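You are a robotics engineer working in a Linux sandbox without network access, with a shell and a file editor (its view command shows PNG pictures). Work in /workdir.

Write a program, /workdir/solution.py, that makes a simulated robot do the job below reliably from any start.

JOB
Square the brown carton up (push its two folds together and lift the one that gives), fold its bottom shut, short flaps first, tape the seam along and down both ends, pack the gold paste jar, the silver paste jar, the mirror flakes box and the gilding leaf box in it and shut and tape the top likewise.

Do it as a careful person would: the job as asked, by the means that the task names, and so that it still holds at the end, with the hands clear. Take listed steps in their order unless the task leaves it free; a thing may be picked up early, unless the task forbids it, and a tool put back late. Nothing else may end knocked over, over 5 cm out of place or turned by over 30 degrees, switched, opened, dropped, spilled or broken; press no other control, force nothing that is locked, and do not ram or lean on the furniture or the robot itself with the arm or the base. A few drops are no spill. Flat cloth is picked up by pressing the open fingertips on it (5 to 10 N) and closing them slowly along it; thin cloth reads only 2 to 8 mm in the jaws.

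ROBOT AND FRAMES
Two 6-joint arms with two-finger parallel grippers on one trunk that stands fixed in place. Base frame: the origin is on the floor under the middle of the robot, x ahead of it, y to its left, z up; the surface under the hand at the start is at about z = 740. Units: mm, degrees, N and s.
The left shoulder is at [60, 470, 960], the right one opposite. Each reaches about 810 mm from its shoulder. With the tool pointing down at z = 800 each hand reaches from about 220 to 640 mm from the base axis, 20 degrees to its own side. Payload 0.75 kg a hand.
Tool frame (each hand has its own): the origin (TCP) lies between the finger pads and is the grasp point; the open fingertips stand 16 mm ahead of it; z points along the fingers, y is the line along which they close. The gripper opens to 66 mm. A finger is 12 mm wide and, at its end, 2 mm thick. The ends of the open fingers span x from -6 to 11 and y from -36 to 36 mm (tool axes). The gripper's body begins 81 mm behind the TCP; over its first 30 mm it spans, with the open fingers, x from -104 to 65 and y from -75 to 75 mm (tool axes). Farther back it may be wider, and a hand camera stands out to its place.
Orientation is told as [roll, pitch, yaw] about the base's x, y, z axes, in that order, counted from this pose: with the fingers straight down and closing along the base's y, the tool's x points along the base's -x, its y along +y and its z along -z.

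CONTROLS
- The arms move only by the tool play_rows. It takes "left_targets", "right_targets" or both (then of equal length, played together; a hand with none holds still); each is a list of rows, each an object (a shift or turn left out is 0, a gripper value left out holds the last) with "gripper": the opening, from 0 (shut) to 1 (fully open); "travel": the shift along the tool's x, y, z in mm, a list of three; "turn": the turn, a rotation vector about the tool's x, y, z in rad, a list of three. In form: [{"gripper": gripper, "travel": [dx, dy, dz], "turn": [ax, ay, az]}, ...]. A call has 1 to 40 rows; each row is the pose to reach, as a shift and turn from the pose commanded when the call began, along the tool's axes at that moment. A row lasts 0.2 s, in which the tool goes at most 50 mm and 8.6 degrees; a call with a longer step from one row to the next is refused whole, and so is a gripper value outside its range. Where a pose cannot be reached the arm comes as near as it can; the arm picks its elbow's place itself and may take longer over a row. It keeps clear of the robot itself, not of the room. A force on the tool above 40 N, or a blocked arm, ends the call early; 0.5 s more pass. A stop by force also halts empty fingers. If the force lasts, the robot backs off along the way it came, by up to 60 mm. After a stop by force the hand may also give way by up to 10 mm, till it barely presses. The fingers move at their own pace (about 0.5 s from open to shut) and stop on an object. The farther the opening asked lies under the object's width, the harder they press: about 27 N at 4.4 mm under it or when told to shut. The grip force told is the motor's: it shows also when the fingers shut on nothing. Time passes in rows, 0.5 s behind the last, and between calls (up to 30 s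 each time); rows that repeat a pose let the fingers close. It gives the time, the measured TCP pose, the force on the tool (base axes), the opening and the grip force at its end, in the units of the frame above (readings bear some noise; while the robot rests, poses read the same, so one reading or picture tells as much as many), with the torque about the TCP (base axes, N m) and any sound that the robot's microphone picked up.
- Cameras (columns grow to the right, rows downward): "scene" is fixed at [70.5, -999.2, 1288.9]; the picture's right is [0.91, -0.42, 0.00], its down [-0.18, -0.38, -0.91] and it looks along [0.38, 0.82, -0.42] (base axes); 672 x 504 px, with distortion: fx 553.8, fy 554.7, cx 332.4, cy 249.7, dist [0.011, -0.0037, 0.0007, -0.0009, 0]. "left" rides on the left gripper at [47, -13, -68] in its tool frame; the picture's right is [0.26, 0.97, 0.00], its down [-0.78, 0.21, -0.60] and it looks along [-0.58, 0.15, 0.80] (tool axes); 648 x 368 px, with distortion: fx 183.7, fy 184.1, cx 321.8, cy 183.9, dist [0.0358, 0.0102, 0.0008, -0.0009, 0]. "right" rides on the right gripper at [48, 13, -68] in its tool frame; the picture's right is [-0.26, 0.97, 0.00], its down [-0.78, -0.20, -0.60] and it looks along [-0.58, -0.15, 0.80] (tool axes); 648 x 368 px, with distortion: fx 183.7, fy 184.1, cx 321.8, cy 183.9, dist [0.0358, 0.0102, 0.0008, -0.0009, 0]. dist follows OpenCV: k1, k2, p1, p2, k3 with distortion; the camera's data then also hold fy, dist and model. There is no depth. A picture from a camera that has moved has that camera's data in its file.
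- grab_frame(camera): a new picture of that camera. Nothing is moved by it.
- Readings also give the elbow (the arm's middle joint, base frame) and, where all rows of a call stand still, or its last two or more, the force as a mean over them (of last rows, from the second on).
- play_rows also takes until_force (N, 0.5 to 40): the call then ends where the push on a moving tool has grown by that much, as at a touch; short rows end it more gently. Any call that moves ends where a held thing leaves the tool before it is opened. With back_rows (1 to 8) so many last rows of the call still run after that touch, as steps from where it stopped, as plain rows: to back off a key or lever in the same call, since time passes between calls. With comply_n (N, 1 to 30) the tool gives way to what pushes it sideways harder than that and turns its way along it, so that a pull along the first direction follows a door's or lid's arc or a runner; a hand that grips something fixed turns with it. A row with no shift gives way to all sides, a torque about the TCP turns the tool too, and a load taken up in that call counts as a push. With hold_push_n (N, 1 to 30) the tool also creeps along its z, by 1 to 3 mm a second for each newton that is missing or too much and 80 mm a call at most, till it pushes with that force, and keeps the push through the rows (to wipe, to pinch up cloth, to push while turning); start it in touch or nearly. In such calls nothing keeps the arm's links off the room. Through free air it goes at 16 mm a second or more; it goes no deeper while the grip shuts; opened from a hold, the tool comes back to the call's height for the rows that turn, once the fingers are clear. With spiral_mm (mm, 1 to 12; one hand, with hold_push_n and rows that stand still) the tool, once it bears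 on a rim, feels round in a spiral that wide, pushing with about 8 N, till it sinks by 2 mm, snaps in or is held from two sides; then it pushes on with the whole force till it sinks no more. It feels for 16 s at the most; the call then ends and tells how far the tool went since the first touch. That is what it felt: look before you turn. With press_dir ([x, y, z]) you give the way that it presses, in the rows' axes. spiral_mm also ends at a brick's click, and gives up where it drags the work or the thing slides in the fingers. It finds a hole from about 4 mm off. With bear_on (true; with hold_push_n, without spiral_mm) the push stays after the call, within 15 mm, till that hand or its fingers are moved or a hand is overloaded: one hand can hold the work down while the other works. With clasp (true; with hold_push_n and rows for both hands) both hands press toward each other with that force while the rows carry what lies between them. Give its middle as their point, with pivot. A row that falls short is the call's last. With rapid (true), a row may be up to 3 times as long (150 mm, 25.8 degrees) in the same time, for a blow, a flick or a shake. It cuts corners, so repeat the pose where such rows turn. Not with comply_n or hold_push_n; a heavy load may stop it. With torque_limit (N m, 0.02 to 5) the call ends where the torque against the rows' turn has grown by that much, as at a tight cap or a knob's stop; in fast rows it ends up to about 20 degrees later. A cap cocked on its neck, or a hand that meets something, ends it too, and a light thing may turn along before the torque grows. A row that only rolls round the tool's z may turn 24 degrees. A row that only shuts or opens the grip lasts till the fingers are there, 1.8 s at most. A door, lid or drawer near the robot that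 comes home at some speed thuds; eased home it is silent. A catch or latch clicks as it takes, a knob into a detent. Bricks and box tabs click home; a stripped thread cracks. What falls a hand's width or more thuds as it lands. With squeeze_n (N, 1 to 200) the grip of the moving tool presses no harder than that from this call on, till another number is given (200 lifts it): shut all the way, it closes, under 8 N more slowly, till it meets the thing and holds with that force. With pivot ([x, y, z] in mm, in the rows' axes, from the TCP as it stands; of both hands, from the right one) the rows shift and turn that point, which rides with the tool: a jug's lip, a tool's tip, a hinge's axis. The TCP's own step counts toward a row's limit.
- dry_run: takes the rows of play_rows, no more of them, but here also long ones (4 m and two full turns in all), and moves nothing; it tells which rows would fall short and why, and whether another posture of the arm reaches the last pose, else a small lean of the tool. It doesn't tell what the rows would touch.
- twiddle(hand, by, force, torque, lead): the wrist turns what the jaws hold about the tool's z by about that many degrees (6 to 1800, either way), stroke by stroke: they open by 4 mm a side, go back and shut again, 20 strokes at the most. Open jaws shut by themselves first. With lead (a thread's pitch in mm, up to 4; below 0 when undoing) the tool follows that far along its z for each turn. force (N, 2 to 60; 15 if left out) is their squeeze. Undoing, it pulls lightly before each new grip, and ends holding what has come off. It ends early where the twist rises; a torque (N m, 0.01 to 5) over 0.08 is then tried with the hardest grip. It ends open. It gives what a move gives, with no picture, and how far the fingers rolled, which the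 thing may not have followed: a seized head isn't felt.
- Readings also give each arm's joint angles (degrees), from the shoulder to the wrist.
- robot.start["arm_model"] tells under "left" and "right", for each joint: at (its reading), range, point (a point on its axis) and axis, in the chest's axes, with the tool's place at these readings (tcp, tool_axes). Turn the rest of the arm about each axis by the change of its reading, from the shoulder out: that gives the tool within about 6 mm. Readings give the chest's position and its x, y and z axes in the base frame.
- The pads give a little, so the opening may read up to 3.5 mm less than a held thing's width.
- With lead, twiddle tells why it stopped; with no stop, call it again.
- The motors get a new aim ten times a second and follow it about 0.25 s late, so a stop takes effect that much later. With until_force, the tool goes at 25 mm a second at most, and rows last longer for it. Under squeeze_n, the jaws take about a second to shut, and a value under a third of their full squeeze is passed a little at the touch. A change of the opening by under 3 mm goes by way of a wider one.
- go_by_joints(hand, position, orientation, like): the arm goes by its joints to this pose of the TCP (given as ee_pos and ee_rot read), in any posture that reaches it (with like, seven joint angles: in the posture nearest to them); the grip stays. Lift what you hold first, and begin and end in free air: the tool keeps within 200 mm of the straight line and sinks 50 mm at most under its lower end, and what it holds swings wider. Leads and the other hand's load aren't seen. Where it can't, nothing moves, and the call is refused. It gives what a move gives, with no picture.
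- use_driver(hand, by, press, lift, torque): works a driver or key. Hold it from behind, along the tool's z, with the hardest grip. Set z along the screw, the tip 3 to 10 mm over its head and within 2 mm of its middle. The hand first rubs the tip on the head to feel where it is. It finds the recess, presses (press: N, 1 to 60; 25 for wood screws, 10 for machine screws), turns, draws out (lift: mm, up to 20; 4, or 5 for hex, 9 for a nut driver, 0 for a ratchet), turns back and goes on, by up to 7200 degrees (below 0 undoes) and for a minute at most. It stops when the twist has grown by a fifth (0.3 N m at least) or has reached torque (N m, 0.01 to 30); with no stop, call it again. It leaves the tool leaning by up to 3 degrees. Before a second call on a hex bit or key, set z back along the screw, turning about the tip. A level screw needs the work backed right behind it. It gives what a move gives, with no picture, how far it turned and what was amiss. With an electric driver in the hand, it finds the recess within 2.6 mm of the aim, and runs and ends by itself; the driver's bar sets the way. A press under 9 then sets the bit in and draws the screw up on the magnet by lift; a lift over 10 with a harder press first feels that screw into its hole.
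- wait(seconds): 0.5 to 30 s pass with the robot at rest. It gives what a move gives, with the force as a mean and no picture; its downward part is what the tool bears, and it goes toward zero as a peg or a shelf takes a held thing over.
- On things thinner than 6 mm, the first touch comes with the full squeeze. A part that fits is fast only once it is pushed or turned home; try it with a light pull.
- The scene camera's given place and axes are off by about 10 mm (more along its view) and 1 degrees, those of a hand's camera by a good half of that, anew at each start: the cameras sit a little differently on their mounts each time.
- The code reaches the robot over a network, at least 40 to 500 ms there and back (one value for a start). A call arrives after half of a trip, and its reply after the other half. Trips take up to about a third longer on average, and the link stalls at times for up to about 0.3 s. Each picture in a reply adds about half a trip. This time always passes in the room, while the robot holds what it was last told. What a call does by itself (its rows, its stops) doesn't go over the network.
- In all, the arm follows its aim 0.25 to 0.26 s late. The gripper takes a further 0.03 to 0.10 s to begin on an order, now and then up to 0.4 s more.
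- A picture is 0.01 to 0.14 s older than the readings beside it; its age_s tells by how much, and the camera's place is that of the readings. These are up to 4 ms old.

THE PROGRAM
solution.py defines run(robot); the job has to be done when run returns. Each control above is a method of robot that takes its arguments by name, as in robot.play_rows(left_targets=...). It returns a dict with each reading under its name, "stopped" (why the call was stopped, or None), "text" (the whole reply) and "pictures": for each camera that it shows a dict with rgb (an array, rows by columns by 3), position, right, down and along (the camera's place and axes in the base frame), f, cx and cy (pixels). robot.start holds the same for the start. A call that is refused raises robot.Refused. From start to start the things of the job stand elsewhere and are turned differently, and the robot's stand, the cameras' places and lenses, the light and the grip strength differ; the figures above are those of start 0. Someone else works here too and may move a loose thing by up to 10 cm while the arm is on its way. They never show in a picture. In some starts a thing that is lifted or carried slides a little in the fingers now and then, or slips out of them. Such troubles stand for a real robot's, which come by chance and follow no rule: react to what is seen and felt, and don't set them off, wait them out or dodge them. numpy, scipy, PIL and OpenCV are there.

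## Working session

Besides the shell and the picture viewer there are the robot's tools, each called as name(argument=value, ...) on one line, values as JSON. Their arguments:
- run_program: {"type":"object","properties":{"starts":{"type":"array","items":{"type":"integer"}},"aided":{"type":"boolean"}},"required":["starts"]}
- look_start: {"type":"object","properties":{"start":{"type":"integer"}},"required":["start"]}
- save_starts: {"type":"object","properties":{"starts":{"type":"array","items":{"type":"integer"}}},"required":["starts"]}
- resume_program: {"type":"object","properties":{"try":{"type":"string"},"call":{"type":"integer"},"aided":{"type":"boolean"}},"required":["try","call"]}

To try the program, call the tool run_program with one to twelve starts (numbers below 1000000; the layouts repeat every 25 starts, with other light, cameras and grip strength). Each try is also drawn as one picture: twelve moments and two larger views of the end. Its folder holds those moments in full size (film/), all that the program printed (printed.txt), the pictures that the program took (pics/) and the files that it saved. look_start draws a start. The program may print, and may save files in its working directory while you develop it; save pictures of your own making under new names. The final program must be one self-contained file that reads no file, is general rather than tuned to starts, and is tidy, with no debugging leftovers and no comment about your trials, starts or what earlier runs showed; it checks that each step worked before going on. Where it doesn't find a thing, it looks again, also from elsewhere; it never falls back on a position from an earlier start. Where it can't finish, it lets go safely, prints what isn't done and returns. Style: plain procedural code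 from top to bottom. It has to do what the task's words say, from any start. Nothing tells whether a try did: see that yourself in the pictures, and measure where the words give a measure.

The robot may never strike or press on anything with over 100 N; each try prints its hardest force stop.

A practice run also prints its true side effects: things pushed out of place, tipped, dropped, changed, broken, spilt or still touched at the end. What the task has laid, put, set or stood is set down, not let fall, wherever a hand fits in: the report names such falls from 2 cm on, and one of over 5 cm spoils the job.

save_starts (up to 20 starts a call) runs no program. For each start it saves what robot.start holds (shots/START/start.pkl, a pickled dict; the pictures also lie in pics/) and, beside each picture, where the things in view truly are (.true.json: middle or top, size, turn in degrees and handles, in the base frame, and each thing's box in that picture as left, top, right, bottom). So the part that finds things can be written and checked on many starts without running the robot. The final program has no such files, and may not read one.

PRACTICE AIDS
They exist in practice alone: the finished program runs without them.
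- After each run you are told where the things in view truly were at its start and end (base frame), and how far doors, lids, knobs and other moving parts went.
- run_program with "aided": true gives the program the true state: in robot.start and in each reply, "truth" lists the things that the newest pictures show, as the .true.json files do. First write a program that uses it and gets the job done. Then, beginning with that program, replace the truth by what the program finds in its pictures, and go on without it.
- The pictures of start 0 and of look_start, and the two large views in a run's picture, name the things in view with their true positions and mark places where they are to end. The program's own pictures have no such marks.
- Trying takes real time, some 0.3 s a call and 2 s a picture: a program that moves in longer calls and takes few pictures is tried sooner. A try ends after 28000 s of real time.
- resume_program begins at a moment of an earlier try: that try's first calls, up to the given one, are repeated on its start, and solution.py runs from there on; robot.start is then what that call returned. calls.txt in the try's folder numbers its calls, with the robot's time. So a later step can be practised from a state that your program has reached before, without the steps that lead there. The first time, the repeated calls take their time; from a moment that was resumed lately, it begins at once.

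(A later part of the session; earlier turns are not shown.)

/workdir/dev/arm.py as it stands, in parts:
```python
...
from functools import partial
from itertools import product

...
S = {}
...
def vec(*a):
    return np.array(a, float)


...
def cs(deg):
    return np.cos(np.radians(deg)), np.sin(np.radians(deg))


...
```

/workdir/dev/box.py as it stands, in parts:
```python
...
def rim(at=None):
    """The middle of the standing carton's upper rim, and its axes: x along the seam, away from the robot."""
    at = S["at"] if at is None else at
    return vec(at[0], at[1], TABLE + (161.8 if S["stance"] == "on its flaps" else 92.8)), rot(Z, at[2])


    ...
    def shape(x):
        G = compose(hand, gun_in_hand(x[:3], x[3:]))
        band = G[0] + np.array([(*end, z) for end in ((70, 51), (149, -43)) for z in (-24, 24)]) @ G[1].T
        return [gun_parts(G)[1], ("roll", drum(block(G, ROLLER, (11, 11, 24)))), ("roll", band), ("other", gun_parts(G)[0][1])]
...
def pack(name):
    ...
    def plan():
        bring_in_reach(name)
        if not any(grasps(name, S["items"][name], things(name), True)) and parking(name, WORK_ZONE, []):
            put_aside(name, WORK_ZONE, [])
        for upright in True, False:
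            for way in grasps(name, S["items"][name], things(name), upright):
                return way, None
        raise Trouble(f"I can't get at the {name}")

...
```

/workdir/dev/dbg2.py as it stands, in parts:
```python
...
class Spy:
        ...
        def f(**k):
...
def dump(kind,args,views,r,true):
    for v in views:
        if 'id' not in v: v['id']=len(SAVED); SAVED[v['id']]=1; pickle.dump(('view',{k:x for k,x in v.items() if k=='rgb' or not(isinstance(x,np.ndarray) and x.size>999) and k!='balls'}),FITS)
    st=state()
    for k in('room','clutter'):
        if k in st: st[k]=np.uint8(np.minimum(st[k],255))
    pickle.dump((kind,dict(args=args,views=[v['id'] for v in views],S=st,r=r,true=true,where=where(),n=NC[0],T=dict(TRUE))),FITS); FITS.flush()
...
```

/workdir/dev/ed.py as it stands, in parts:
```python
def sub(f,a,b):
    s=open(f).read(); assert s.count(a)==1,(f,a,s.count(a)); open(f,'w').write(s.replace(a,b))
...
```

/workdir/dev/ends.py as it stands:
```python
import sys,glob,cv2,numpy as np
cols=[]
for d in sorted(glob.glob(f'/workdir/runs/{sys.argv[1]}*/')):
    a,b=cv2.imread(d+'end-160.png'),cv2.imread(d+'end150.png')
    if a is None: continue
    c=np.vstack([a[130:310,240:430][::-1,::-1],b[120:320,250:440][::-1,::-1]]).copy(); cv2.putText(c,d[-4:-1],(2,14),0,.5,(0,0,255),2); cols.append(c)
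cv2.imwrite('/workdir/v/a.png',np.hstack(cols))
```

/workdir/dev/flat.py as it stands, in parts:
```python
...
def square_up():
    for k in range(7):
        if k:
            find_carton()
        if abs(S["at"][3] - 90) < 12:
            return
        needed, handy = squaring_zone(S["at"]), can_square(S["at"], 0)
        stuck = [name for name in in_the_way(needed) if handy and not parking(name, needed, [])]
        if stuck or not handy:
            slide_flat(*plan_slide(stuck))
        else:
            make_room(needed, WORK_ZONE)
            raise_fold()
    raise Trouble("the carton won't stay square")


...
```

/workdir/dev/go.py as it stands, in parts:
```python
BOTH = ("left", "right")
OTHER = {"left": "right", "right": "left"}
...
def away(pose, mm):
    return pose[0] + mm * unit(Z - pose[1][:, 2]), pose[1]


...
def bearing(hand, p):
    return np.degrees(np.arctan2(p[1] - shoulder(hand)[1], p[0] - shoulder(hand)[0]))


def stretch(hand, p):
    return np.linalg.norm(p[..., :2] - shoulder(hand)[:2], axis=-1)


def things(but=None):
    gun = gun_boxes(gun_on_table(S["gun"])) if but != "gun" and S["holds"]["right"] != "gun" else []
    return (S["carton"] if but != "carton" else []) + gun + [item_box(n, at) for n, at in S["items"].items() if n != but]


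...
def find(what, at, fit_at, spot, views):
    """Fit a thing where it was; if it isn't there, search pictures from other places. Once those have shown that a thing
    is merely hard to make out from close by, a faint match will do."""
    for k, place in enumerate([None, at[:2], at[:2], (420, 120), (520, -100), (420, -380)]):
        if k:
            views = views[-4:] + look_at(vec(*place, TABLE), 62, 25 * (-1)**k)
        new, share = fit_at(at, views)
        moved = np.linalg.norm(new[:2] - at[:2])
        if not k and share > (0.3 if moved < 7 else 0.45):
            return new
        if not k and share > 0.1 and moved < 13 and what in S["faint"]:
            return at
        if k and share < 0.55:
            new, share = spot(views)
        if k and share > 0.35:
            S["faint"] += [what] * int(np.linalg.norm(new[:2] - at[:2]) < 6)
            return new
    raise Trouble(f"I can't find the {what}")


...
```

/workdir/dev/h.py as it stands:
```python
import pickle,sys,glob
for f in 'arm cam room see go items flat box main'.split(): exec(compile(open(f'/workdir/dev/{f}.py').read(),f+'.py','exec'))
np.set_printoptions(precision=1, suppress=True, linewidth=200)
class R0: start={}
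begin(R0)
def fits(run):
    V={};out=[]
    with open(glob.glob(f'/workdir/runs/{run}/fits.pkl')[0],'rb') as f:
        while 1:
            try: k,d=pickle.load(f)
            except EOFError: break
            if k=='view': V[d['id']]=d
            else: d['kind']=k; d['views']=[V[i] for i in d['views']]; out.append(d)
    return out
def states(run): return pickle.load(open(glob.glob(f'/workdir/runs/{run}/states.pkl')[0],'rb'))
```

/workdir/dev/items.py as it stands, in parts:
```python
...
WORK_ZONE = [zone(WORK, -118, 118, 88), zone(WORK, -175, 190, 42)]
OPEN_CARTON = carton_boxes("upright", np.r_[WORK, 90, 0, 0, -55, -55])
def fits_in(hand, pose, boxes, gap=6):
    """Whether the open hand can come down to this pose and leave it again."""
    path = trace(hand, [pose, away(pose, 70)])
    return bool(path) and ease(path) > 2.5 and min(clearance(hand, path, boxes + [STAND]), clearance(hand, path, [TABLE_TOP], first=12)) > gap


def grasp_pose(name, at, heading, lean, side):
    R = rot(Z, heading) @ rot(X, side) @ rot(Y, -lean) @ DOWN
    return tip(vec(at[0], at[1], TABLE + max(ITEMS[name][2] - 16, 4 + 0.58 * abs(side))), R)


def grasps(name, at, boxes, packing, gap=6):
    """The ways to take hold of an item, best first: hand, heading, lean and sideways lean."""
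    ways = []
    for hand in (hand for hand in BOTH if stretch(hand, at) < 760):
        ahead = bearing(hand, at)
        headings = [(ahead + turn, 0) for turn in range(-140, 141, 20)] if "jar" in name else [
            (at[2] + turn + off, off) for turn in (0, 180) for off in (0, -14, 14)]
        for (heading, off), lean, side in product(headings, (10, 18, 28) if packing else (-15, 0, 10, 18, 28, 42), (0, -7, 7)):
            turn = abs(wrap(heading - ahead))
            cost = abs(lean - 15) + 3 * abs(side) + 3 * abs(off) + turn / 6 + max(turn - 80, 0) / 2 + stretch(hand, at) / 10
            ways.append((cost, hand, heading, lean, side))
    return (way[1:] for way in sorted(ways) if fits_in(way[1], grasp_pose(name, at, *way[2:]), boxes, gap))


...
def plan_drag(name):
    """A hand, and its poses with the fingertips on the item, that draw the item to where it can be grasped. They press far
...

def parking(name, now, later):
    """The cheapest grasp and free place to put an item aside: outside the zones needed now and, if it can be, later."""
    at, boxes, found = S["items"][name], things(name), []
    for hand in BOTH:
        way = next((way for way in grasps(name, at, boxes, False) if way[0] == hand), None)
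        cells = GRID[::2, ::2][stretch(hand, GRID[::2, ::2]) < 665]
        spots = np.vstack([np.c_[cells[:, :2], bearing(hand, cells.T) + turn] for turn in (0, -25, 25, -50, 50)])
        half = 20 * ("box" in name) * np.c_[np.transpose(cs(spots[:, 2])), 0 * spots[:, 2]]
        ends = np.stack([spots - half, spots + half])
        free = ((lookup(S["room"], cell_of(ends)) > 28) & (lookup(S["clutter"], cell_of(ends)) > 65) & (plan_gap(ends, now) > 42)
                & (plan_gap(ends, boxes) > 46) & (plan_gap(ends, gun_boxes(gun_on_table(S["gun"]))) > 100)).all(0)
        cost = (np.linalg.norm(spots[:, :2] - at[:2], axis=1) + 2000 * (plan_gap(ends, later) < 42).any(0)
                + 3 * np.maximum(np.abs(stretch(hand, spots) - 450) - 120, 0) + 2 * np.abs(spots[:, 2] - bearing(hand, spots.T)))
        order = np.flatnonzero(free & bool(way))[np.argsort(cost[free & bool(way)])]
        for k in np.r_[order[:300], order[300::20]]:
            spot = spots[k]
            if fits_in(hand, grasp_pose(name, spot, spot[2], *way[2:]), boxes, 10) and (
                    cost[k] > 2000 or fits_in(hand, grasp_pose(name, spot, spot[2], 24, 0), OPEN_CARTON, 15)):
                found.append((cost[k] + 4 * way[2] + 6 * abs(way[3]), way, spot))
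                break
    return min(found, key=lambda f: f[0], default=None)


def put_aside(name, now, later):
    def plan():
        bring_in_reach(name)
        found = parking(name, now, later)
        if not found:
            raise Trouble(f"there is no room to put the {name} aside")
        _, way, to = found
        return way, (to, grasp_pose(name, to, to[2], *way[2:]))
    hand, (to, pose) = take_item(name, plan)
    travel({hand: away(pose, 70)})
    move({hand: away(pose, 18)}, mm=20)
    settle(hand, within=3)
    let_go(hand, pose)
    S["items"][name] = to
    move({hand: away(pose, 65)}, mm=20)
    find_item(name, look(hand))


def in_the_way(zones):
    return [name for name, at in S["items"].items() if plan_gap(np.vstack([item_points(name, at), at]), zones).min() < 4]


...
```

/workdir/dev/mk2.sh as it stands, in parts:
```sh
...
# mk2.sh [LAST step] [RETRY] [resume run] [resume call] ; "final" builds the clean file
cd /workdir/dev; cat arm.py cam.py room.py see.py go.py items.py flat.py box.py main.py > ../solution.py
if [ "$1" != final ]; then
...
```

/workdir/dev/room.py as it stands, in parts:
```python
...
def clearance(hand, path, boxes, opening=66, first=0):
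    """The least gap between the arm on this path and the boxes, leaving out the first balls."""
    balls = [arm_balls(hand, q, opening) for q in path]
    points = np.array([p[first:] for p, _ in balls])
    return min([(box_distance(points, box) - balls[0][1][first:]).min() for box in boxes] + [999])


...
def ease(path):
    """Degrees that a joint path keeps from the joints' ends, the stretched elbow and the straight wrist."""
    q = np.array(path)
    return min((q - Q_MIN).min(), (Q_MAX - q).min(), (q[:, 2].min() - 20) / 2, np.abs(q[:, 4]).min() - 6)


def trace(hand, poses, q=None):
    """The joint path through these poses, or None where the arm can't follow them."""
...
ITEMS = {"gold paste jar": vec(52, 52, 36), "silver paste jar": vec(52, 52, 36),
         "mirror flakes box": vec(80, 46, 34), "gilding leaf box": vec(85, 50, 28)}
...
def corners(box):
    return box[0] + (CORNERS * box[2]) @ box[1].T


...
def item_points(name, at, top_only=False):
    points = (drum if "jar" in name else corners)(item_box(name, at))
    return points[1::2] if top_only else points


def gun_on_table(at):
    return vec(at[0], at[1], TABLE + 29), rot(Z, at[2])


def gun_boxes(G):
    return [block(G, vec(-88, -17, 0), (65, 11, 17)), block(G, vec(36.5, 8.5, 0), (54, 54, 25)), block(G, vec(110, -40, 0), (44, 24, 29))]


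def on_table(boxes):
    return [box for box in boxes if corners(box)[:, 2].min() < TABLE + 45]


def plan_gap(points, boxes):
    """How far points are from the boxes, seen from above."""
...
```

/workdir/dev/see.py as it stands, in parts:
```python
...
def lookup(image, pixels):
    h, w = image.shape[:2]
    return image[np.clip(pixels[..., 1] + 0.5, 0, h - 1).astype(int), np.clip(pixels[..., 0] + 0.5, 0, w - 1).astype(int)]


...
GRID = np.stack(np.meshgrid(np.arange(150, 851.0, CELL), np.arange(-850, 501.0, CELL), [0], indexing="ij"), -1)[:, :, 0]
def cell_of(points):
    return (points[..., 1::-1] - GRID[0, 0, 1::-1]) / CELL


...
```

```bash
cd /workdir/dev; cat > t17.py <<'E'
exec(open('h.py').read())
import time
st=states('060_start133')
print(list(st))
n='mirror flakes box'
for c in 27,115,131,330,487:
    S.update(st[c][1]); at=S['items'][n]; t=time.time()
    print(c,at,'in way',in_the_way(WORK_ZONE),'grasp open',next(grasps(n,at,OPEN_CARTON,True,12),None),'now',next(grasps(n,at,things(n),True),None),next(grasps(n,at,things(n),False),None),next(grasps(n,at,things(n),False,0),None),parking(n,WORK_ZONE,[]),S['at'],time.time()-t)
E
python3 t17.py; cat room.py | head -90
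```

```text
[2, 27, 115, 131, 197, 222, 296, 317, 330, 357, 405, 453, 487, 493, 499, 505, 511, 517]
27 [540.1  43.  157.7] in way ['gold paste jar', 'gilding leaf box', 'silver paste jar'] grasp open None now ('left', np.float64(337.73787384955716), 18, 0) ('left', np.float64(337.73787384955716), 18, 0) ('left', np.float64(337.73787384955716), 18, 0) None [ 409.4 -263.2  -90.4    2.2] 0.33404088020324707
115 [540.1  43.  157.7] in way [] grasp open None now ('left', np.float64(337.73787384955716), 18, 0) ('left', np.float64(337.73787384955716), 18, 0) ('left', np.float64(337.73787384955716), 18, 0) None [ 421.6 -177.4  -90.7   87.5] 0.3417685031890869
131 [540.1  43.  157.7] in way [] grasp open None now None None None None [379.4 -28.  -19.2  94.    0.5   0.    0.4  -2.3] 0.46792078018188477
330 [540.1  43.  157.7] in way [] grasp open None now None None None None [373.3 -36.6 -18.   90.5  -2.1  -0.1 -56.8 -54.1] 0.4645059108734131
487 [540.1  43.  157.7] in way [] grasp open None now None None None None [373.6 -36.8 -18.   90.4  -2.3  -0.  -56.9 -54.2] 0.4452519416809082


def hand_balls(hand, opening):
    """Balls (x, y, z, radius in the tool's frame) that cover the hand; the first twelve are the fingers."""
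    fingers = [(x, s * (opening / 2 + y), z, r) for x, y, z, r in ((3.5, 2, 11, 5), (2, 5, -5, 10), (-10, 12, -25, 11), (10, 12, -25, 11),
                                                                  (-16, 16, -48, 14), (16, 16, -48, 14)) for s in (-1, 1)]
    bar = [(x, y, -85, 16) for x in (-10, 10) for y in (-63, -38, -13, 13, 38, 63)]
    return np.array(fingers + bar + [(54, 13 * SIDE[hand], -82, 13), (33, 13 * SIDE[hand], -84, 9), (-92, 0, -113, 30),
                                     (-52, 0, -125, 20), (-8, 0, -120, 34), (0, 0, -155, 38), (0, 0, -200, 36)])


def arm_balls(hand, q, opening, held=None):
    pose, elbow, wrist, _ = chain(hand, q)
    balls = np.vstack([hand_balls(hand, opening), (held or S["held"])[hand]])
    t = np.arange(1, 7)[:, None] / 6
    points = np.vstack([pose[0] + balls[:, :3] @ pose[1].T, wrist + t * (elbow - wrist), elbow + t[:4] * (shoulder(hand) - elbow)])
    return S["base"][hand][0] + points @ S["base"][hand][1].T, np.r_[balls[:, 3], [36] * 10]


def box_distance(points, box):
    p, R, half = box
    d = np.abs((points - p) @ R) - half
    return np.linalg.norm(np.maximum(d, 0), axis=-1) + np.minimum(d.max(-1), 0)


def clearance(hand, path, boxes, opening=66, first=0):
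    """The least gap between the arm on this path and the boxes, leaving out the first balls."""
    balls = [arm_balls(hand, q, opening) for q in path]
    points = np.array([p[first:] for p, _ in balls])
    return min([(box_distance(points, box) - balls[0][1][first:]).min() for box in boxes] + [999])


def arm_gap(paths, opening=66):
    gaps = []
    for k in range(max(map(len, paths.values()))):
        (a, ra), (b, rb) = [arm_balls(h, paths[h][min(k, len(paths[h]) - 1)], opening) for h in SIDE]
        gaps.append((np.linalg.norm(a[:, None] - b, axis=2) - ra[:, None] - rb).min())
    return min(gaps)


def ease(path):
    """Degrees that a joint path keeps from the joints' ends, the stretched elbow and the straight wrist."""
    q = np.array(path)
    return min((q - Q_MIN).min(), (Q_MAX - q).min(), (q[:, 2].min() - 20) / 2, np.abs(q[:, 4]).min() - 6)


def trace(hand, poses, q=None):
    """The joint path through these poses, or None where the arm can't follow them."""
    path = []
    for pose in poses:
        q = joints_for(hand, pose, q)
        if q is None or (path and np.abs(q - path[-1]).max() > 25):
            return None
        path.append(q)
    return path


TABLE_TOP = (vec(500, 0, TABLE - 100), np.eye(3), vec(1000, 2000, 100))
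STAND = (vec(-120, 0, 733), np.eye(3), vec(300, 605, 100))
BOARD, FLAP = 3.4, 72
CORNERS = np.array([(x, y, z) for x in (-1, 1) for y in (-1, 1) for z in (-1, 1)])
ITEMS = {"gold paste jar": vec(52, 52, 36), "silver paste jar": vec(52, 52, 36),
         "mirror flakes box": vec(80, 46, 34), "gilding leaf box": vec(85, 50, 28)}
ROLLER, GUN_GRIP = vec(141.5, -51, 0), vec(-56, -17, 0)


def corners(box):
    return box[0] + (CORNERS * box[2]) @ box[1].T


def block(pose, middle, half):
    return pose[0] + pose[1] @ middle, pose[1], vec(*half)


def drum(box):
    ring = [(*cs(a), z) for a in range(0, 360, 15) for z in (-1, 1)]
    return box[0] + (ring * box[2]) @ box[1].T


def panels(C, wall=90, bends=(0,) * 8):
    """The carton's walls and flaps as boxes. C's x runs along the seam and its z toward the end whose flaps are the
    first four bends: the short ones at -x and +x, then the long ones at -y and +y."""
    c, s = cs(wall)
    walls = [(-100 * X, vec(-s, -c, 0), 70, 41.6), (100 * X, vec(s, c, 0), 70, 41.6),
             (vec(70 * c, -70 * s, 0), -Y, 100, 45.5), (vec(-70 * c, 70 * s, 0), Y, 100, 45.5)]
    boxes = []
    for k, (middle, out, half, high) in enumerate(walls):
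        middle, along = middle + out * BOARD / 2, vec(out[1], -out[0], 0)
        boxes.append((middle, np.column_stack([along, out, Z]), vec(half + 1, BOARD / 2, high + 1)))
        for end, bend in (1, bends[k]), (-1, bends[k + 4]):
```

```bash
cd /workdir/dev; ls ../runs/060_start133 | grep -v '^s[0-9]' | head -20; ls ../runs/060_start133/s36[0-9]*; cat > t18.py <<'E'
exec(open('h.py').read())
def plan_pic(extra=[]):
    im=np.zeros(GRID.shape[:2]+(3,),np.uint8); im[S['room']>0]=(200,170,140); im[S['clutter']<1]=(0,0,0); k=5
    im=cv2.resize(im,None,fx=k,fy=k,interpolation=0)
    for b,c in [(b,(0,0,255)) for b in things()]+[(b,(0,160,0)) for b in WORK_ZONE]+[(b,(255,0,255)) for b in extra]:
        cv2.polylines(im,[cv2.convexHull(np.int32(cell_of(corners(b))*k))],True,c,1)
    return im[::-1,::-1]
if __name__=='__main__':
    S.update(states(sys.argv[1])[int(sys.argv[2])][1]); cv2.imwrite('/workdir/v/a.png',cv2.resize(plan_pic(),None,fx=.65,fy=.65,interpolation=cv2.INTER_AREA))
E
python3 t18.py 060_start133 115; python3 - <<'E'
import cv2,numpy as np
d='/workdir/runs/060_start133/'
a=cv2.imread('/workdir/v/a.png'); b=np.hstack([cv2.imread(d+f)[:,100:555] for f in('s366_right.jpg','s368_right.jpg')])
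w=min(a.shape[1],b.shape[1]); cv2.imwrite('/workdir/v/a.png',np.vstack([a[:,:w],b[:,:w]]))
E
```

```text
calls.txt
end-160.png
end150.png
film
film.png
fits.pkl
out.txt
pics
printed.txt
solution.py
states.pkl
trace.txt
../runs/060_start133/s361_right.jpg
../runs/060_start133/s363_right.jpg
../runs/060_start133/s364_scene.jpg
../runs/060_start133/s366_right.jpg
../runs/060_start133/s368_right.jpg
```

View /workdir/v/a.png

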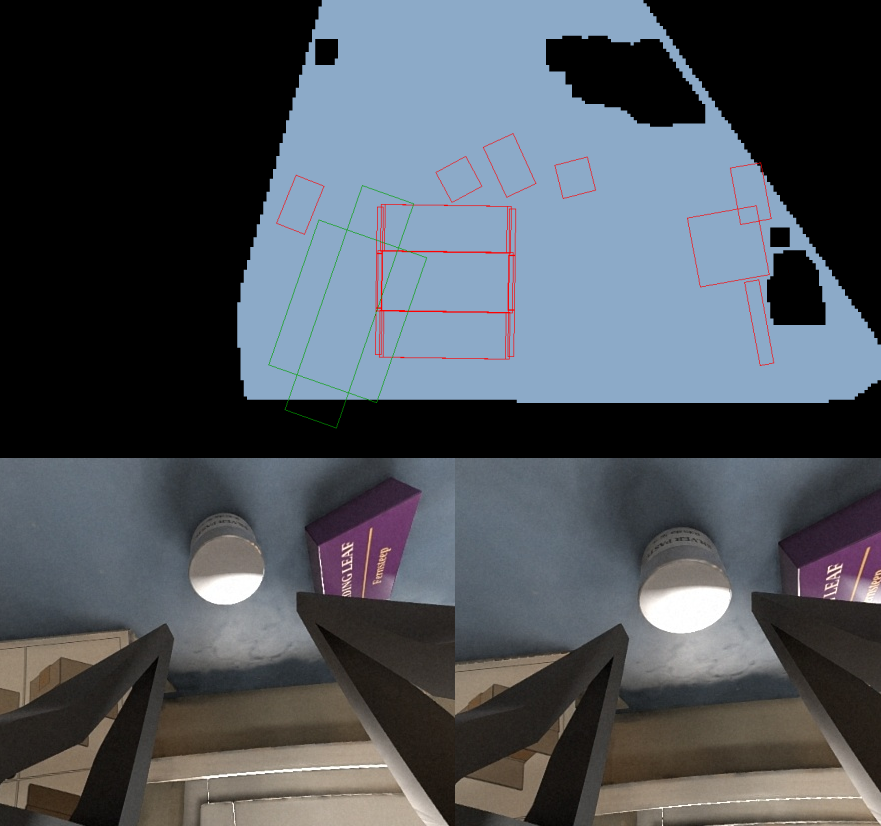

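```bash
cd /workdir/dev; python3 - <<'E'
exec(open('ed.py').read())
sub('arm.py','from itertools import product','from itertools import islice, product')
sub('go.py','share > 0.1 and moved < 13','share > 0.1 and moved < 20')
sub('items.py','def grasps(name, at, boxes, packing, gap=6):','def grasps(name, at, boxes, packing, gap=6, hands=BOTH):')
sub('items.py','for hand in (hand for hand in BOTH if stretch','for hand in (hand for hand in hands if stretch')
s=open('items.py').read()
a=s.index('def parking('); b=s.index('def put_aside(')
s=s[:a]+'''def free_spots(hand, name, zones):
    """The places and turns outside these zones at which a hand may set an item down, and the item's two ends there."""
    cells = GRID[::2, ::2][stretch(hand, GRID[::2, ::2]) < 665]
    spots = np.vstack([np.c_[cells[:, :2], bearing(hand, cells.T) + turn] for turn in (0, -25, 25, -50, 50)])
    half = 20 * ("box" in name) * np.c_[np.transpose(cs(spots[:, 2])), 0 * spots[:, 2]]
    ends = np.stack([spots - half, spots + half])
    free = ((lookup(S["room"], cell_of(ends)) > 28) & (lookup(S["clutter"], cell_of(ends)) > 65) & (plan_gap(ends, zones) > 42)
            & (plan_gap(ends, things(name)) > 46) & (plan_gap(ends, gun_boxes(gun_on_table(S["gun"]))) > 100)).all(0)
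    return spots[free], ends[:, free]


def parking(name, at, now, later, hands=BOTH):
    """The cheapest grasp and free place to put an item aside: outside the zones needed now and, if it can be, later.
    If the only hand that reaches it has no such place, it passes the item to where the other hand can take it on."""
    def can_set(spot):
        return fits_in(hand, grasp_pose(name, spot, spot[2], *way[2:]), boxes, 10)
    boxes, found = things(name), []
    ways = [way for hand in hands for way in islice(grasps(name, at, boxes, False, 6, [hand]), 1)]
    for way in ways:
        hand = way[0]
        spots, ends = free_spots(hand, name, now)
        cost = (np.linalg.norm(spots[:, :2] - at[:2], axis=1) + 2000 * (plan_gap(ends, later) < 42).any(0)
                + 3 * np.maximum(np.abs(stretch(hand, spots) - 450) - 120, 0) + 2 * np.abs(spots[:, 2] - bearing(hand, spots.T)))
        order = np.argsort(cost)
        for k in np.r_[order[:300], order[300::20]]:
            if can_set(spots[k]) and (cost[k] > 2000 or fits_in(hand, grasp_pose(name, spots[k], spots[k, 2], 24, 0), OPEN_CARTON, 15)):
                found.append((cost[k] + 4 * way[2] + 6 * abs(way[3]), way, spots[k]))
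                break
    if len(ways) == 1 < len(hands) and all(f[0] > 2000 for f in found):
        spots = free_spots(hand, name, [])[0]
        cost = np.max([stretch(h, spots) + 2 * np.abs(spots[:, 2] - bearing(h, spots.T)) for h in BOTH], 0)
        for spot in spots[np.argsort(cost)[:400:8]]:
            if can_set(spot) and any(grasps(name, spot, boxes, False, 12, [OTHER[hand]])):
                onward = parking(name, spot, now, later, [OTHER[hand]])
                found += [(onward[0] + 300, way, spot)] if onward else []
                break
    return min(found, key=lambda f: f[0], default=None)


'''+s[b:]
s=s.replace('found = parking(name, now, later)','found = parking(name, S["items"][name], now, later)')
open('items.py','w').write(s)
sub('flat.py','parking(name, needed, [])','parking(name, S["items"][name], needed, [])')
sub('box.py','parking(name, WORK_ZONE, [])','parking(name, S["items"][name], WORK_ZONE, [])')
E
sed -n 90,140p room.py; cat > t17.py <<'E'
exec(open('h.py').read())
import time
st=states('060_start133')
n='mirror flakes box'
for c in 27,115:
    S.update(st[c][1]); at=S['items'][n]; t=time.time()
    print(c,at,parking(n,at,WORK_ZONE,[]),time.time()-t)
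S.update(st[487][1]); at=S['items'][n]
for off,lean,side in product((0,-14,14,180),(-15,0,10,18,28,42,55),(0,-7,7,-15,15,-25,25)):
    pose=grasp_pose(n,at,at[2]+180+off,lean,side); path=trace('left',[pose,away(pose,70)])
    if path and ease(path)>0:
        c=clearance('left',path,things(n))
        if c>-8: print(off,lean,side,round(ease(path)),round(c))
E
python3 t17.py; cat mock2.py
```

```text
        for end, bend in (1, bends[k]), (-1, bends[k + 4]):
            R = rot(along, end * bend) @ np.column_stack([along, out, Z])
            boxes.append((middle + end * (high * Z + FLAP / 2 * R[:, 2]), R, vec(half - 3, BOARD / 2, FLAP / 2)))
    return [compose(C, box) + box[2:] for box in boxes]


def lying(x, y, yaw, wall):
    """The carton's pose as it lies on a long wall with its middle at x, y; z is toward the top flaps."""
    c, s = cs(wall)
    return compose((vec(x, y, TABLE), rot(Z, yaw)), (vec(70 * c, 0, BOARD + 70 * s), rot(X, -90)))


def item_box(name, at):
    return vec(at[0], at[1], TABLE + ITEMS[name][2] / 2), rot(Z, at[2]), ITEMS[name] / 2


def item_points(name, at, top_only=False):
    points = (drum if "jar" in name else corners)(item_box(name, at))
    return points[1::2] if top_only else points


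def gun_on_table(at):
    return vec(at[0], at[1], TABLE + 29), rot(Z, at[2])


def gun_boxes(G):
    return [block(G, vec(-88, -17, 0), (65, 11, 17)), block(G, vec(36.5, 8.5, 0), (54, 54, 25)), block(G, vec(110, -40, 0), (44, 24, 29))]


def on_table(boxes):
    return [box for box in boxes if corners(box)[:, 2].min() < TABLE + 45]


def plan_gap(points, boxes):
    """How far points are from the boxes, seen from above."""
    gaps = [np.full(points.shape[:-1], 999.0)]
    for box in boxes:
        (x, y), size, yaw = cv2.minAreaRect(corners(box)[:, :2].astype(np.float32))
        gaps.append(box_distance(points, (vec(x, y, 0), rot(Z, yaw), vec(*size, 9999) / 2)))
    return np.min(gaps, 0)


def gun_parts(G):
    return [("handle", corners(gun_boxes(G)[0])), ("roll", drum(gun_boxes(G)[1]))]
27 [540.1  43.  157.7] (np.float64(749.3592452822642), ('left', np.float64(337.73787384955716), 18, 0), array([280. , -90. , -43.6])) 0.4068751335144043
115 [540.1  43.  157.7] (np.float64(765.5733730830885), ('left', np.float64(337.73787384955716), 18, 0), array([290. , -20. , -14.9])) 0.3991997241973877
0 10 -15 3 -4
0 10 -25 5 -3
14 10 -15 7 -1
14 10 -25 11 -2
14 18 -25 16 -8
"""kinematic dry run of the whole job with ideal vision: mock2.py [starts]"""
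import os; os.environ['OMP_NUM_THREADS']=os.environ['OPENBLAS_NUM_THREADS']='1'
import sys,pickle,time,traceback,copy,glob
from multiprocessing import Pool
for f in 'arm cam room see go items flat box'.split(): exec(compile(open(f'/workdir/dev/{f}.py').read(),f'/workdir/dev/{f}.py','exec'))
np.set_printoptions(precision=0,suppress=True,linewidth=200)
W={int(k.split('start')[1])%25:w for f in sorted(glob.glob('/workdir/v/w*.pkl')) for k,w in pickle.load(open(f,'rb')).items()}
for f in sorted(glob.glob('/workdir/runs/*/states.pkl')):
    if int(f.split('/')[3][:3])>43:
        for i,(k,st) in enumerate([s for s in pickle.load(open(f,'rb')).values() if s[0]==1]):
            if k==1: W[int(f.split('start')[1].split('/')[0])%25+100*(i>0)]={**{k:st[k] for k in('room','clutter','gun','items','offset','base','mount')},'flat':st['at'][:3]}
OUT=[]; where=lambda:'>'.join(f'{f.name}' for f in traceback.extract_stack() if f.filename[-7:] in('flat.py','tems.py','/box.py') or f.name in('travel','look_at'))[-40:]+':%d'%[f.lineno for f in traceback.extract_stack() if f.filename[-7:] in('flat.py','tems.py','/box.py')][-1]
class M:
    def __init__(s,n): s.start=pickle.load(open(f'/workdir/shots/{n%100}/start.pkl','rb')); s.r=dict(s.start,stopped=None,heard='rip snap'); s.n=0; s.pics=0
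    def done(s):
        for h in S['aim']:
            q=S['aim'][h]-S['offset'][h]; p,R=fk(h,q); s.r[h+'_joint angles']=list(np.insert(q,2,0))
            s.r[h+'_ee_pos']=list(p); s.r[h+'_ee_rot']=list(Rot.from_matrix(R@DOWN).as_euler('xyz',degrees=True))
        return dict(s.r)
    def play_rows(s,**k):
        w=where(); s.n+=1
        for h in SIDE:
            q=np.delete(s.r[h+'_joint angles'],2); jump=0
            for row in k.get(h+'_targets',[]):
                q1=ik(h,compose(S['sent'][h],(np.array(row['travel']),rot(np.degrees(row['turn']),1))),q)
                if q1 is None: OUT.append(f'unreach {h} {w}'); break
                if row is not k[h+'_targets'][0]: jump=max(jump,np.abs(q1-q).max())
                q=q1
                if row['gripper'] or not S['holds'][h]: s.r[h+'_gripper_width']=max(66*row['gripper'],48 if 'take_item' in w else 21 if 'take_gun' in w else 3 if 'stand_up' in w else 0)
            if jump>24: OUT.append(f'jump{jump:.0f} {h} {w}')
        s.r['time_s']+=.8+.2*max(len(k.get(h+'_targets',[])) for h in SIDE); return s.done()
    def go_by_joints(s,**k): return s.done()
    def wait(s,seconds): s.r['time_s']+=seconds; return s.done()
def look(*n): S['robot'].pics+=len(n); return [0]
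def fit_carton(s,x,v,wide=1): return x,1
def check_gun(*c): pass
def fit_item(n,at,v): return at,1
def heard(s): return s=='rip' or 'roll' not in where()
def find(what,at,*a): return at
play0=play
def play(paths,*a,**k):
    w=where(); full={h:paths.get(h,[S['aim'][h]]) for h in SIDE}; g=arm_gap(full,30)
    if g<5: OUT.append(f'arms{g:.0f} {w}')
    for h,p in paths.items():
        op=66*S['grip'][h]; c=clearance(h,p,[STAND],op)
        if c<8: OUT.append(f'stand{c:.0f} {h} {w}')
        c=clearance(h,p,things(),op) if 'travel' in w else clearance(h,p,things('carton'),op,12) if 'item' not in w and 'aside' not in w else 99
        if c<4: OUT.append(f'near{c:.0f} {h} {w}')
        q=np.array(p); e=min((q-Q_MIN).min(),(Q_MAX-q).min())
        if q[:,2].min()<(44 if S['load'][h][0] else 28): OUT.append(f'elbow{q[:,2].min():.0f} {h} {w}')
        if e<2: OUT.append(f'limit{e:.0f} {h} {w}')
    if os.environ.get('V') and os.environ['V'] in w: OUT.append(f'\n{w} '+str({h[0]:(len(p),p[-1]) for h,p in paths.items()}).replace('array',''))
    play0(paths,*a,**k)
for nm in('put_aside','slide_flat','raise_fold','drag'):
    def mk(nm,f):
        def g(*a):
            b=copy.deepcopy(S['items']); f(*a); OUT.append(f"[{a[0][:3]} {S['home'][0][0] if nm!='drag' else 'DRAG'} {b[a[0]][:2]}>{S['items'][a[0]][:2]}]" if nm in('put_aside','drag') else f"[{nm[:5]} {S['at'][:3]}]")
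        return g
    globals()[nm]=mk(nm,globals()[nm])
def job(n):
    OUT.clear(); t=time.time(); m=M(n); begin(m); S.update(copy.deepcopy(W[n])); set_carton('lying',np.r_[W[n]['flat'],2.2])
    for h,p in SURVEY.items(): resync(h); S['aim'][h]=joints_for(h,(vec(*p[-1][:3]),slant(np.eye(3),*p[-1][3:]))); S['sent'][h]=command(h,S['aim'][h],0*Z)
    S['last']=m.done()
    try:
        for name,f in STEPS[1:]: f()
    except Trouble as e: OUT.append(f'TROUBLE {name}: {e} '+str([(f.name,f.lineno) for f in traceback.extract_tb(e.__traceback__)][1:5]))
    except Exception: OUT.append(traceback.format_exc()[-600:])
    return f"L{n} cpu{time.time()-t:.0f} sim{m.r['time_s']:.0f} calls{m.n} pics{m.pics}",list(dict.fromkeys(OUT))
if __name__=='__main__':
    seen=set(); import re; key=lambda x:x if x[0] in '[T' else re.sub(r'^([a-z]+)-?\d+',r'\1',x)
    for h,o in Pool(2).imap(job,[int(a) for a in sys.argv[1:]] or sorted(W)):
        print(h,'; '.join(x for x in o if key(x) not in seen).replace('.',''),flush=True); seen|=set(map(key,o))
```

```bash
cd /workdir/dev; sed -i 's/for _ in range(9):\(\s*\)$/for _ in range(12):/' items.py; grep -n 'range(12)' items.py; cat > t19.py <<'E'
import glob,re,sys,numpy as np
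for d in sorted(sum([glob.glob(f'/workdir/runs/{r}_*') for r in sys.argv[1:]],[])):
    last={};o=[];n=0;first=''
    for l in open(d+'/out.txt'):
        m=re.match(r'\s+#(\d+) (gol|sil|mir|gil) (\S+) \[(\S+) (\S+) \S+\] moved.*err\[(\S+) (\S+) ',l)
        if not m or abs(int(m[6]))>2000: continue
        p=np.array([int(m[4])-int(m[6]),int(m[5])-int(m[7])])
        if 'take' in m[3] and not first: first=m[2]+'#'+m[1]
        if m[2] in last and 'take' in m[3] and np.linalg.norm(p-last[m[2]])>15: o.append(f"#{m[1]} {m[2]} {m[3][:14]} {last[m[2]]}>{p}")
        last[m[2]]=p
    print(d[-12:],first,o)
E
python3 t19.py 056 057 060 | cut -c1-170
```

```text
188:    for _ in range(12):
056_start101 mir#29 []
056_start103 gil#29 []
056_start115 sil#29 ['#453 gil pack>take>find [602 -22]>[600   4]']
056_start118 gil#29 ['#45 sil slid>put_>take [465 -95]>[535 -70]', '#561 mir pack>take>find [ 617 -157]>[ 565 -185]']
056_start122 gil#29 []
056_start123 sil#29 ['#441 gil pack>take>find [ 654 -150]>[ 598 -180]']
056_start124 gil#29 []
056_start137 mir#29 ['#407 gil pack>take>find [610  36]>[553  78]']
057_start125 gil#29 []
057_start128 gil#29 []
057_start131 gil#29 []
057_start133 gil#29 ['#44 gol slid>put_>take [436  63]>[433 -22]']
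057_start139 sil#29 []
057_start140 sil#29 ['#357 sil pack>take>find [371 190]>[376 207]', '#436 gil pack>take>drag [603 -23]>[609 -91]']
057_start142 gol#29 ['#378 sil pack>take>find [442 148]>[420 165]', '#380 sil pack>take>find [420 165]>[487 131]']
057_start143 gil#29 []
057_start146 gil#29 []
057_start149 gil#29 []
060_start128 gil#29 ['#297 gil slid>put_>take [458 194]>[447 219]']
060_start133 gil#29 []
060_start143 gil#29 []
060_start152 mir#29 ['#391 gil pack>take>find [584 153]>[602 106]', '#402 gil pack>take>drag [602 106]>[550 141]']
060_start155 sil#29 []
060_start160 gol#29 ['#42 gil slid>put_>take [533 104]>[478 121]']
060_start161 gol#29 ['#370 gol pack>take>find [370 187]>[394 156]', '#372 gol pack>take>find [394 156]>[425 115]']
060_start166 gil#29 []
060_start169 gol#29 []
060_start170 gil#29 []
```

```bash
cd /workdir/dev; cat > t20.py <<'E'
import os; os.environ['OMP_NUM_THREADS']=os.environ['OPENBLAS_NUM_THREADS']='1'
exec(open('h.py').read())
from multiprocessing import Pool
import time
def job(d):
    st=[s for k,s in states(d).values() if k==7]
    if not st: return []
    S.update(st[0]); rng=np.random.default_rng(int(d.split('start')[1])); out=[]
    for n in ITEMS:
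        at0=S['items'][n]
        for i in range(3):
            for _ in range(99):
                at=at0+np.r_[rng.uniform(40,100)*vec(*cs(rng.uniform(0,360))),rng.uniform(-20,20)]; S['items'][n]=at
                if plan_gap(np.vstack([item_points(n,at),at]),on_table(things(n))).min()>8 and lookup(S['room'],cell_of(at))>35 and lookup(S['clutter'],cell_of(at))>40 and plan_gap(at,WORK_ZONE[:1])>0: break
            t=time.time()
            if any(grasps(n,at,things(n),True)): r='ok'
            elif any(grasps(n,at,things(n),False)): r='lean'
            else:
                try: plan_drag(n); r='drag'
                except Trouble: r='FAIL'
            out.append((r,d,n,at,(at*(1,1,0)-rim()[0])@rim()[1],time.time()-t,dict(S['items'])))
        S['items'].pop(n)
    return out
if __name__=='__main__':
    R=sum(Pool(2).map(job,[d.split('/')[-1] for r in('056','057','060') for d in sorted(glob.glob(f'/workdir/runs/{r}_*'))]),[])
    from collections import Counter; print(Counter(r[0] for r in R)); pickle.dump(R,open('/workdir/v/mc.pkl','wb'))
    for r in R:
        if r[0]=='FAIL': print(r[1][-3:],r[2][:3],np.int32(r[3]),np.int32(r[4][:2]),[int(stretch(h,r[3])) for h in BOTH],round(r[5]),end=' | ')
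E
time python3 t20.py
```

```text
Counter({'ok': 251, 'drag': 23, 'lean': 21, 'FAIL': 5})
131 gol [415  74 -60] [  9 110] [531, 649] 5 | 131 mir [291  95  12] [-114   92] [440, 610] 4 | 140 gil [537 -50 156] [156  37] [706, 635] 10 | 169 gil [705  63  89] [288 201] [763, 837] 4 | 170 mir [404 100 -30] [-12 140] [504, 666] 15 | 
real	0m37.358s
user	0m51.049s
sys	0m0.181s
```

```bash
cd /workdir/dev; grep -E '==|TROUB' ../runs/060_start161/out.txt | cut -c1-170 | tail -9; grep -E -A1 'TROUB' ../runs/060_start1{55,66}/out.txt | cut -c1-150; python3 ends.py 060
```

```text
== #211 362s tape the bottom C[397 -34 -9 90 116 0] B:91,88,53,53 T:0,-0,1,-0 
== #334 579s turn it over C[377 -33 -18 91 116 0] B:91,90,90,90 T:0,-0,-0,1 
== #355 619s open the top C[376 -33 -19 89 48 0] B:90,90,90,90 T:0,-0,0,-0 
== #368 640s pack the gold paste jar C[373 -35 -19 89 48 0] B:90,,90,90 T:0,-0,-49,-55 
== #414 703s pack the silver paste jar C[373 -35 -19 89 48 0] B:90,90,90,90 T:0,-0,-49,-55 gol[71 -41 -68]t0
== #447 750s pack the mirror flakes box C[373 -35 -19 89 48 0] B:90,,90,90 T:0,-0,-49,-54 gol[71 -41 -68]t0 sil[73 13 -67]t0
== #485 804s pack the gilding leaf box C[373 -35 -19 89 48 0] B:90,,90,90 T:0,-0,-49,-54 gol[71 -41 -68]t0 sil[73 13 -67]t0 mir[-65 -23 -69]t0
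== #508 840s fold the top shut C[373 -35 -19 89 48 0] B:90,,90,90 T:0,-0,-49,-54 gol[71 -41 -68]t0 sil[73 13 -67]t0 mir[-65 -23 -69]t0 gil[4 -19 -75]t0
== #561 935s tape the top C[371 -34 -12 89 48 0] B:90,90,90,90 T:88,88,52,48 mir[-65 -23 -69]t0 gil[4 -19 -75]t0
../runs/060_start155/out.txt:TROUBLE Trouble("the tape didn't stick to the carton's end") [('tape_seam', 1775), ('lay_tape', 1758), ('press_on_wall', 
../runs/060_start155/out.txt-#553 heard get_>put_gun_back:1673 snap
--
../runs/060_start166/out.txt:TROUBLE Trouble("the tape didn't stick to the carton's end") [('tape_seam', 1775), ('lay_tape', 1758), ('press_on_wall', 
../runs/060_start166/out.txt-#523 heard get_>put_gun_back:1673 snap[ WARN:0@0.015] global loadsave.cpp:275 findDecoder imread_('/workdir/runs/060_start128/end-160.png'): can't open/read file: check file path/integrity
[ WARN:0@0.016] global loadsave.cpp:275 findDecoder imread_('/workdir/runs/060_start128/end150.png'): can't open/read file: check file path/integrity
```

View /workdir/v/a.png

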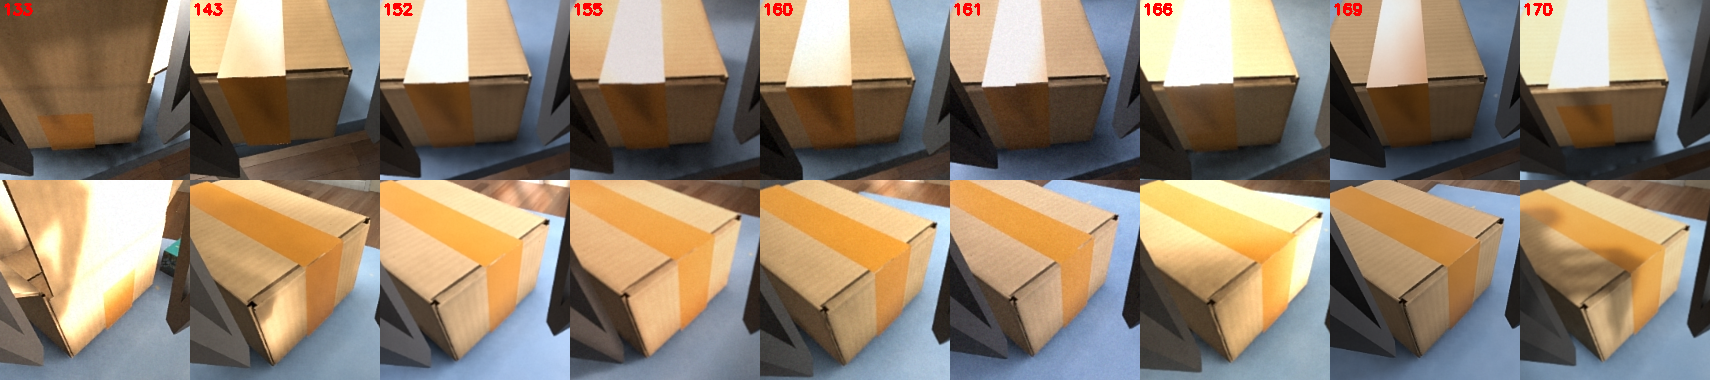

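```bash
cd /workdir/dev; cat tq.py | head -20; python3 tq.py 060 | cut -c1-420
```

```text
import sys,re,glob,numpy as np,collections
np.set_printoptions(precision=0,suppress=True,linewidth=200)
T=collections.defaultdict(list)
for pat in sys.argv[1:]:
  for d in sorted(glob.glob(f'/workdir/runs/{pat}*/')):
    cur={}
    for l in open(d+'trace.txt'):
        m=re.match(r'#(\d+) .*lay_tape:(\d+) .*R\[.*?\]e\[(.*?)\]F\[(.*?)\]w([\d.]+).* C\[(.*?)\].* gun\[(.*?)\]\[(.*?)\] roller\[(.*?)\](.*)',l)
        if m: cur[int(m[2])]=np.array(' '.join(m.group(9,7,8,3,5,6)).split(),float)[:16]
        elif 'put_gun_back' in l:
            if len(cur)>10:
                k0=min(cur)
                for k,v in cur.items(): T[k-k0].append(v-np.r_[np.zeros(13),cur[k0][13:]])
            cur={}
f=lambda v:','.join('%d'%round(x) for x in v)
for k in sorted(T):
    a=np.array(T[k]); m,s=a.mean(0),a.std(0)
    print(k,len(a),' '.join(f"{n}[{f(m[i:j])}]±[{f(s[i:j])}]" for n,i,j in(('roller',0,3),('slid',3,6),('turn',6,9),('e',9,12),('C',13,16))),'w%.1f'%m[12])
0 19 roller[89,-101,56]±[3,10,3] slid[-1,2,-3]±[2,1,3] turn[-1,1,0]±[1,2,1] e[0,1,-4]±[1,1,2] C[0,0,0]±[0,0,0] w21.6
4 19 roller[93,-1,35]±[3,10,3] slid[-1,2,-3]±[2,1,3] turn[-1,1,0]±[1,2,1] e[0,1,-5]±[1,1,2] C[0,0,0]±[0,0,0] w21.6
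6 19 roller[125,0,20]±[3,3,4] slid[0,2,-3]±[2,1,3] turn[-1,1,0]±[1,2,1] e[0,1,-4]±[2,1,2] C[0,0,0]±[0,0,0] w21.6
7 19 roller[115,2,-10]±[1,4,4] slid[1,3,-2]±[2,1,2] turn[-1,1,6]±[1,2,1] e[-3,4,-5]±[1,1,3] C[0,0,0]±[0,0,0] w22.6
8 19 roller[93,7,11]±[8,4,2] slid[2,2,-3]±[2,1,3] turn[0,1,3]±[1,2,2] e[-5,5,-1]±[2,1,2] C[0,0,0]±[0,0,0] w22.0
9 19 roller[78,3,11]±[7,4,2] slid[2,2,-3]±[2,1,3] turn[-1,2,2]±[1,2,2] e[0,1,-2]±[2,1,2] C[0,0,0]±[0,0,0] w21.8
10 19 roller[77,4,10]±[7,5,1] slid[2,2,-2]±[2,1,3] turn[-1,2,2]±[1,2,2] e[0,0,2]±[1,1,3] C[0,0,0]±[0,0,0] w21.8
11 19 roller[42,2,10]±[7,5,1] slid[1,2,-2]±[2,1,3] turn[-1,2,2]±[1,2,2] e[2,-1,2]±[2,1,3] C[0,0,0]±[0,0,0] w21.7
20 19 roller[-73,3,10]±[7,5,1] slid[1,2,-2]±[2,1,3] turn[-1,1,2]±[1,2,2] e[2,0,1]±[1,1,3] C[0,0,0]±[0,1,0] w21.7
22 19 roller[-82,0,10]±[3,6,0] slid[0,2,-2]±[2,2,3] turn[-1,1,5]±[1,2,1] e[1,0,-1]±[1,1,2] C[0,0,0]±[0,1,0] w22.2
23 19 roller[-91,-1,10]±[5,5,1] slid[0,2,-2]±[2,2,3] turn[-1,1,5]±[1,2,1] e[1,-1,-2]±[2,1,2] C[0,0,0]±[0,1,0] w22.2
24 19 roller[-97,1,10]±[5,6,1] slid[1,2,-2]±[2,2,3] turn[-1,1,0]±[1,2,1] e[0,0,-3]±[1,2,1] C[0,0,0]±[0,1,0] w21.8
25 19 roller[-128,0,3]±[4,6,3] slid[1,2,-2]±[2,2,3] turn[0,1,0]±[1,2,1] e[0,-1,-4]±[1,1,1] C[0,0,0]±[0,1,0] w21.6
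26 19 roller[-117,-1,-42]±[1,5,3] slid[1,0,-1]±[2,1,3] turn[3,-1,-7]±[2,1,1] e[1,0,0]±[2,1,2] C[0,0,0]±[0,1,0] w22.5
28 17 roller[-120,-3,-40]±[1,6,3] slid[2,0,-2]±[2,1,3] turn[3,-1,-7]±[2,1,1] e[1,-1,-3]±[1,1,1] C[0,0,0]±[0,1,0] w22.6
33 17 roller[-155,-3,-44]±[3,6,3] slid[2,1,-2]±[2,1,2] turn[3,-1,-6]±[2,1,1] e[0,0,-3]±[1,2,1] C[0,0,0]±[0,1,0] w22.4
34 17 roller[-159,1,53]±[5,6,3] slid[2,1,-2]±[2,1,3] turn[2,0,-6]±[2,2,1] e[-1,2,-4]±[2,1,1] C[0,0,0]±[0,1,0] w22.1
```

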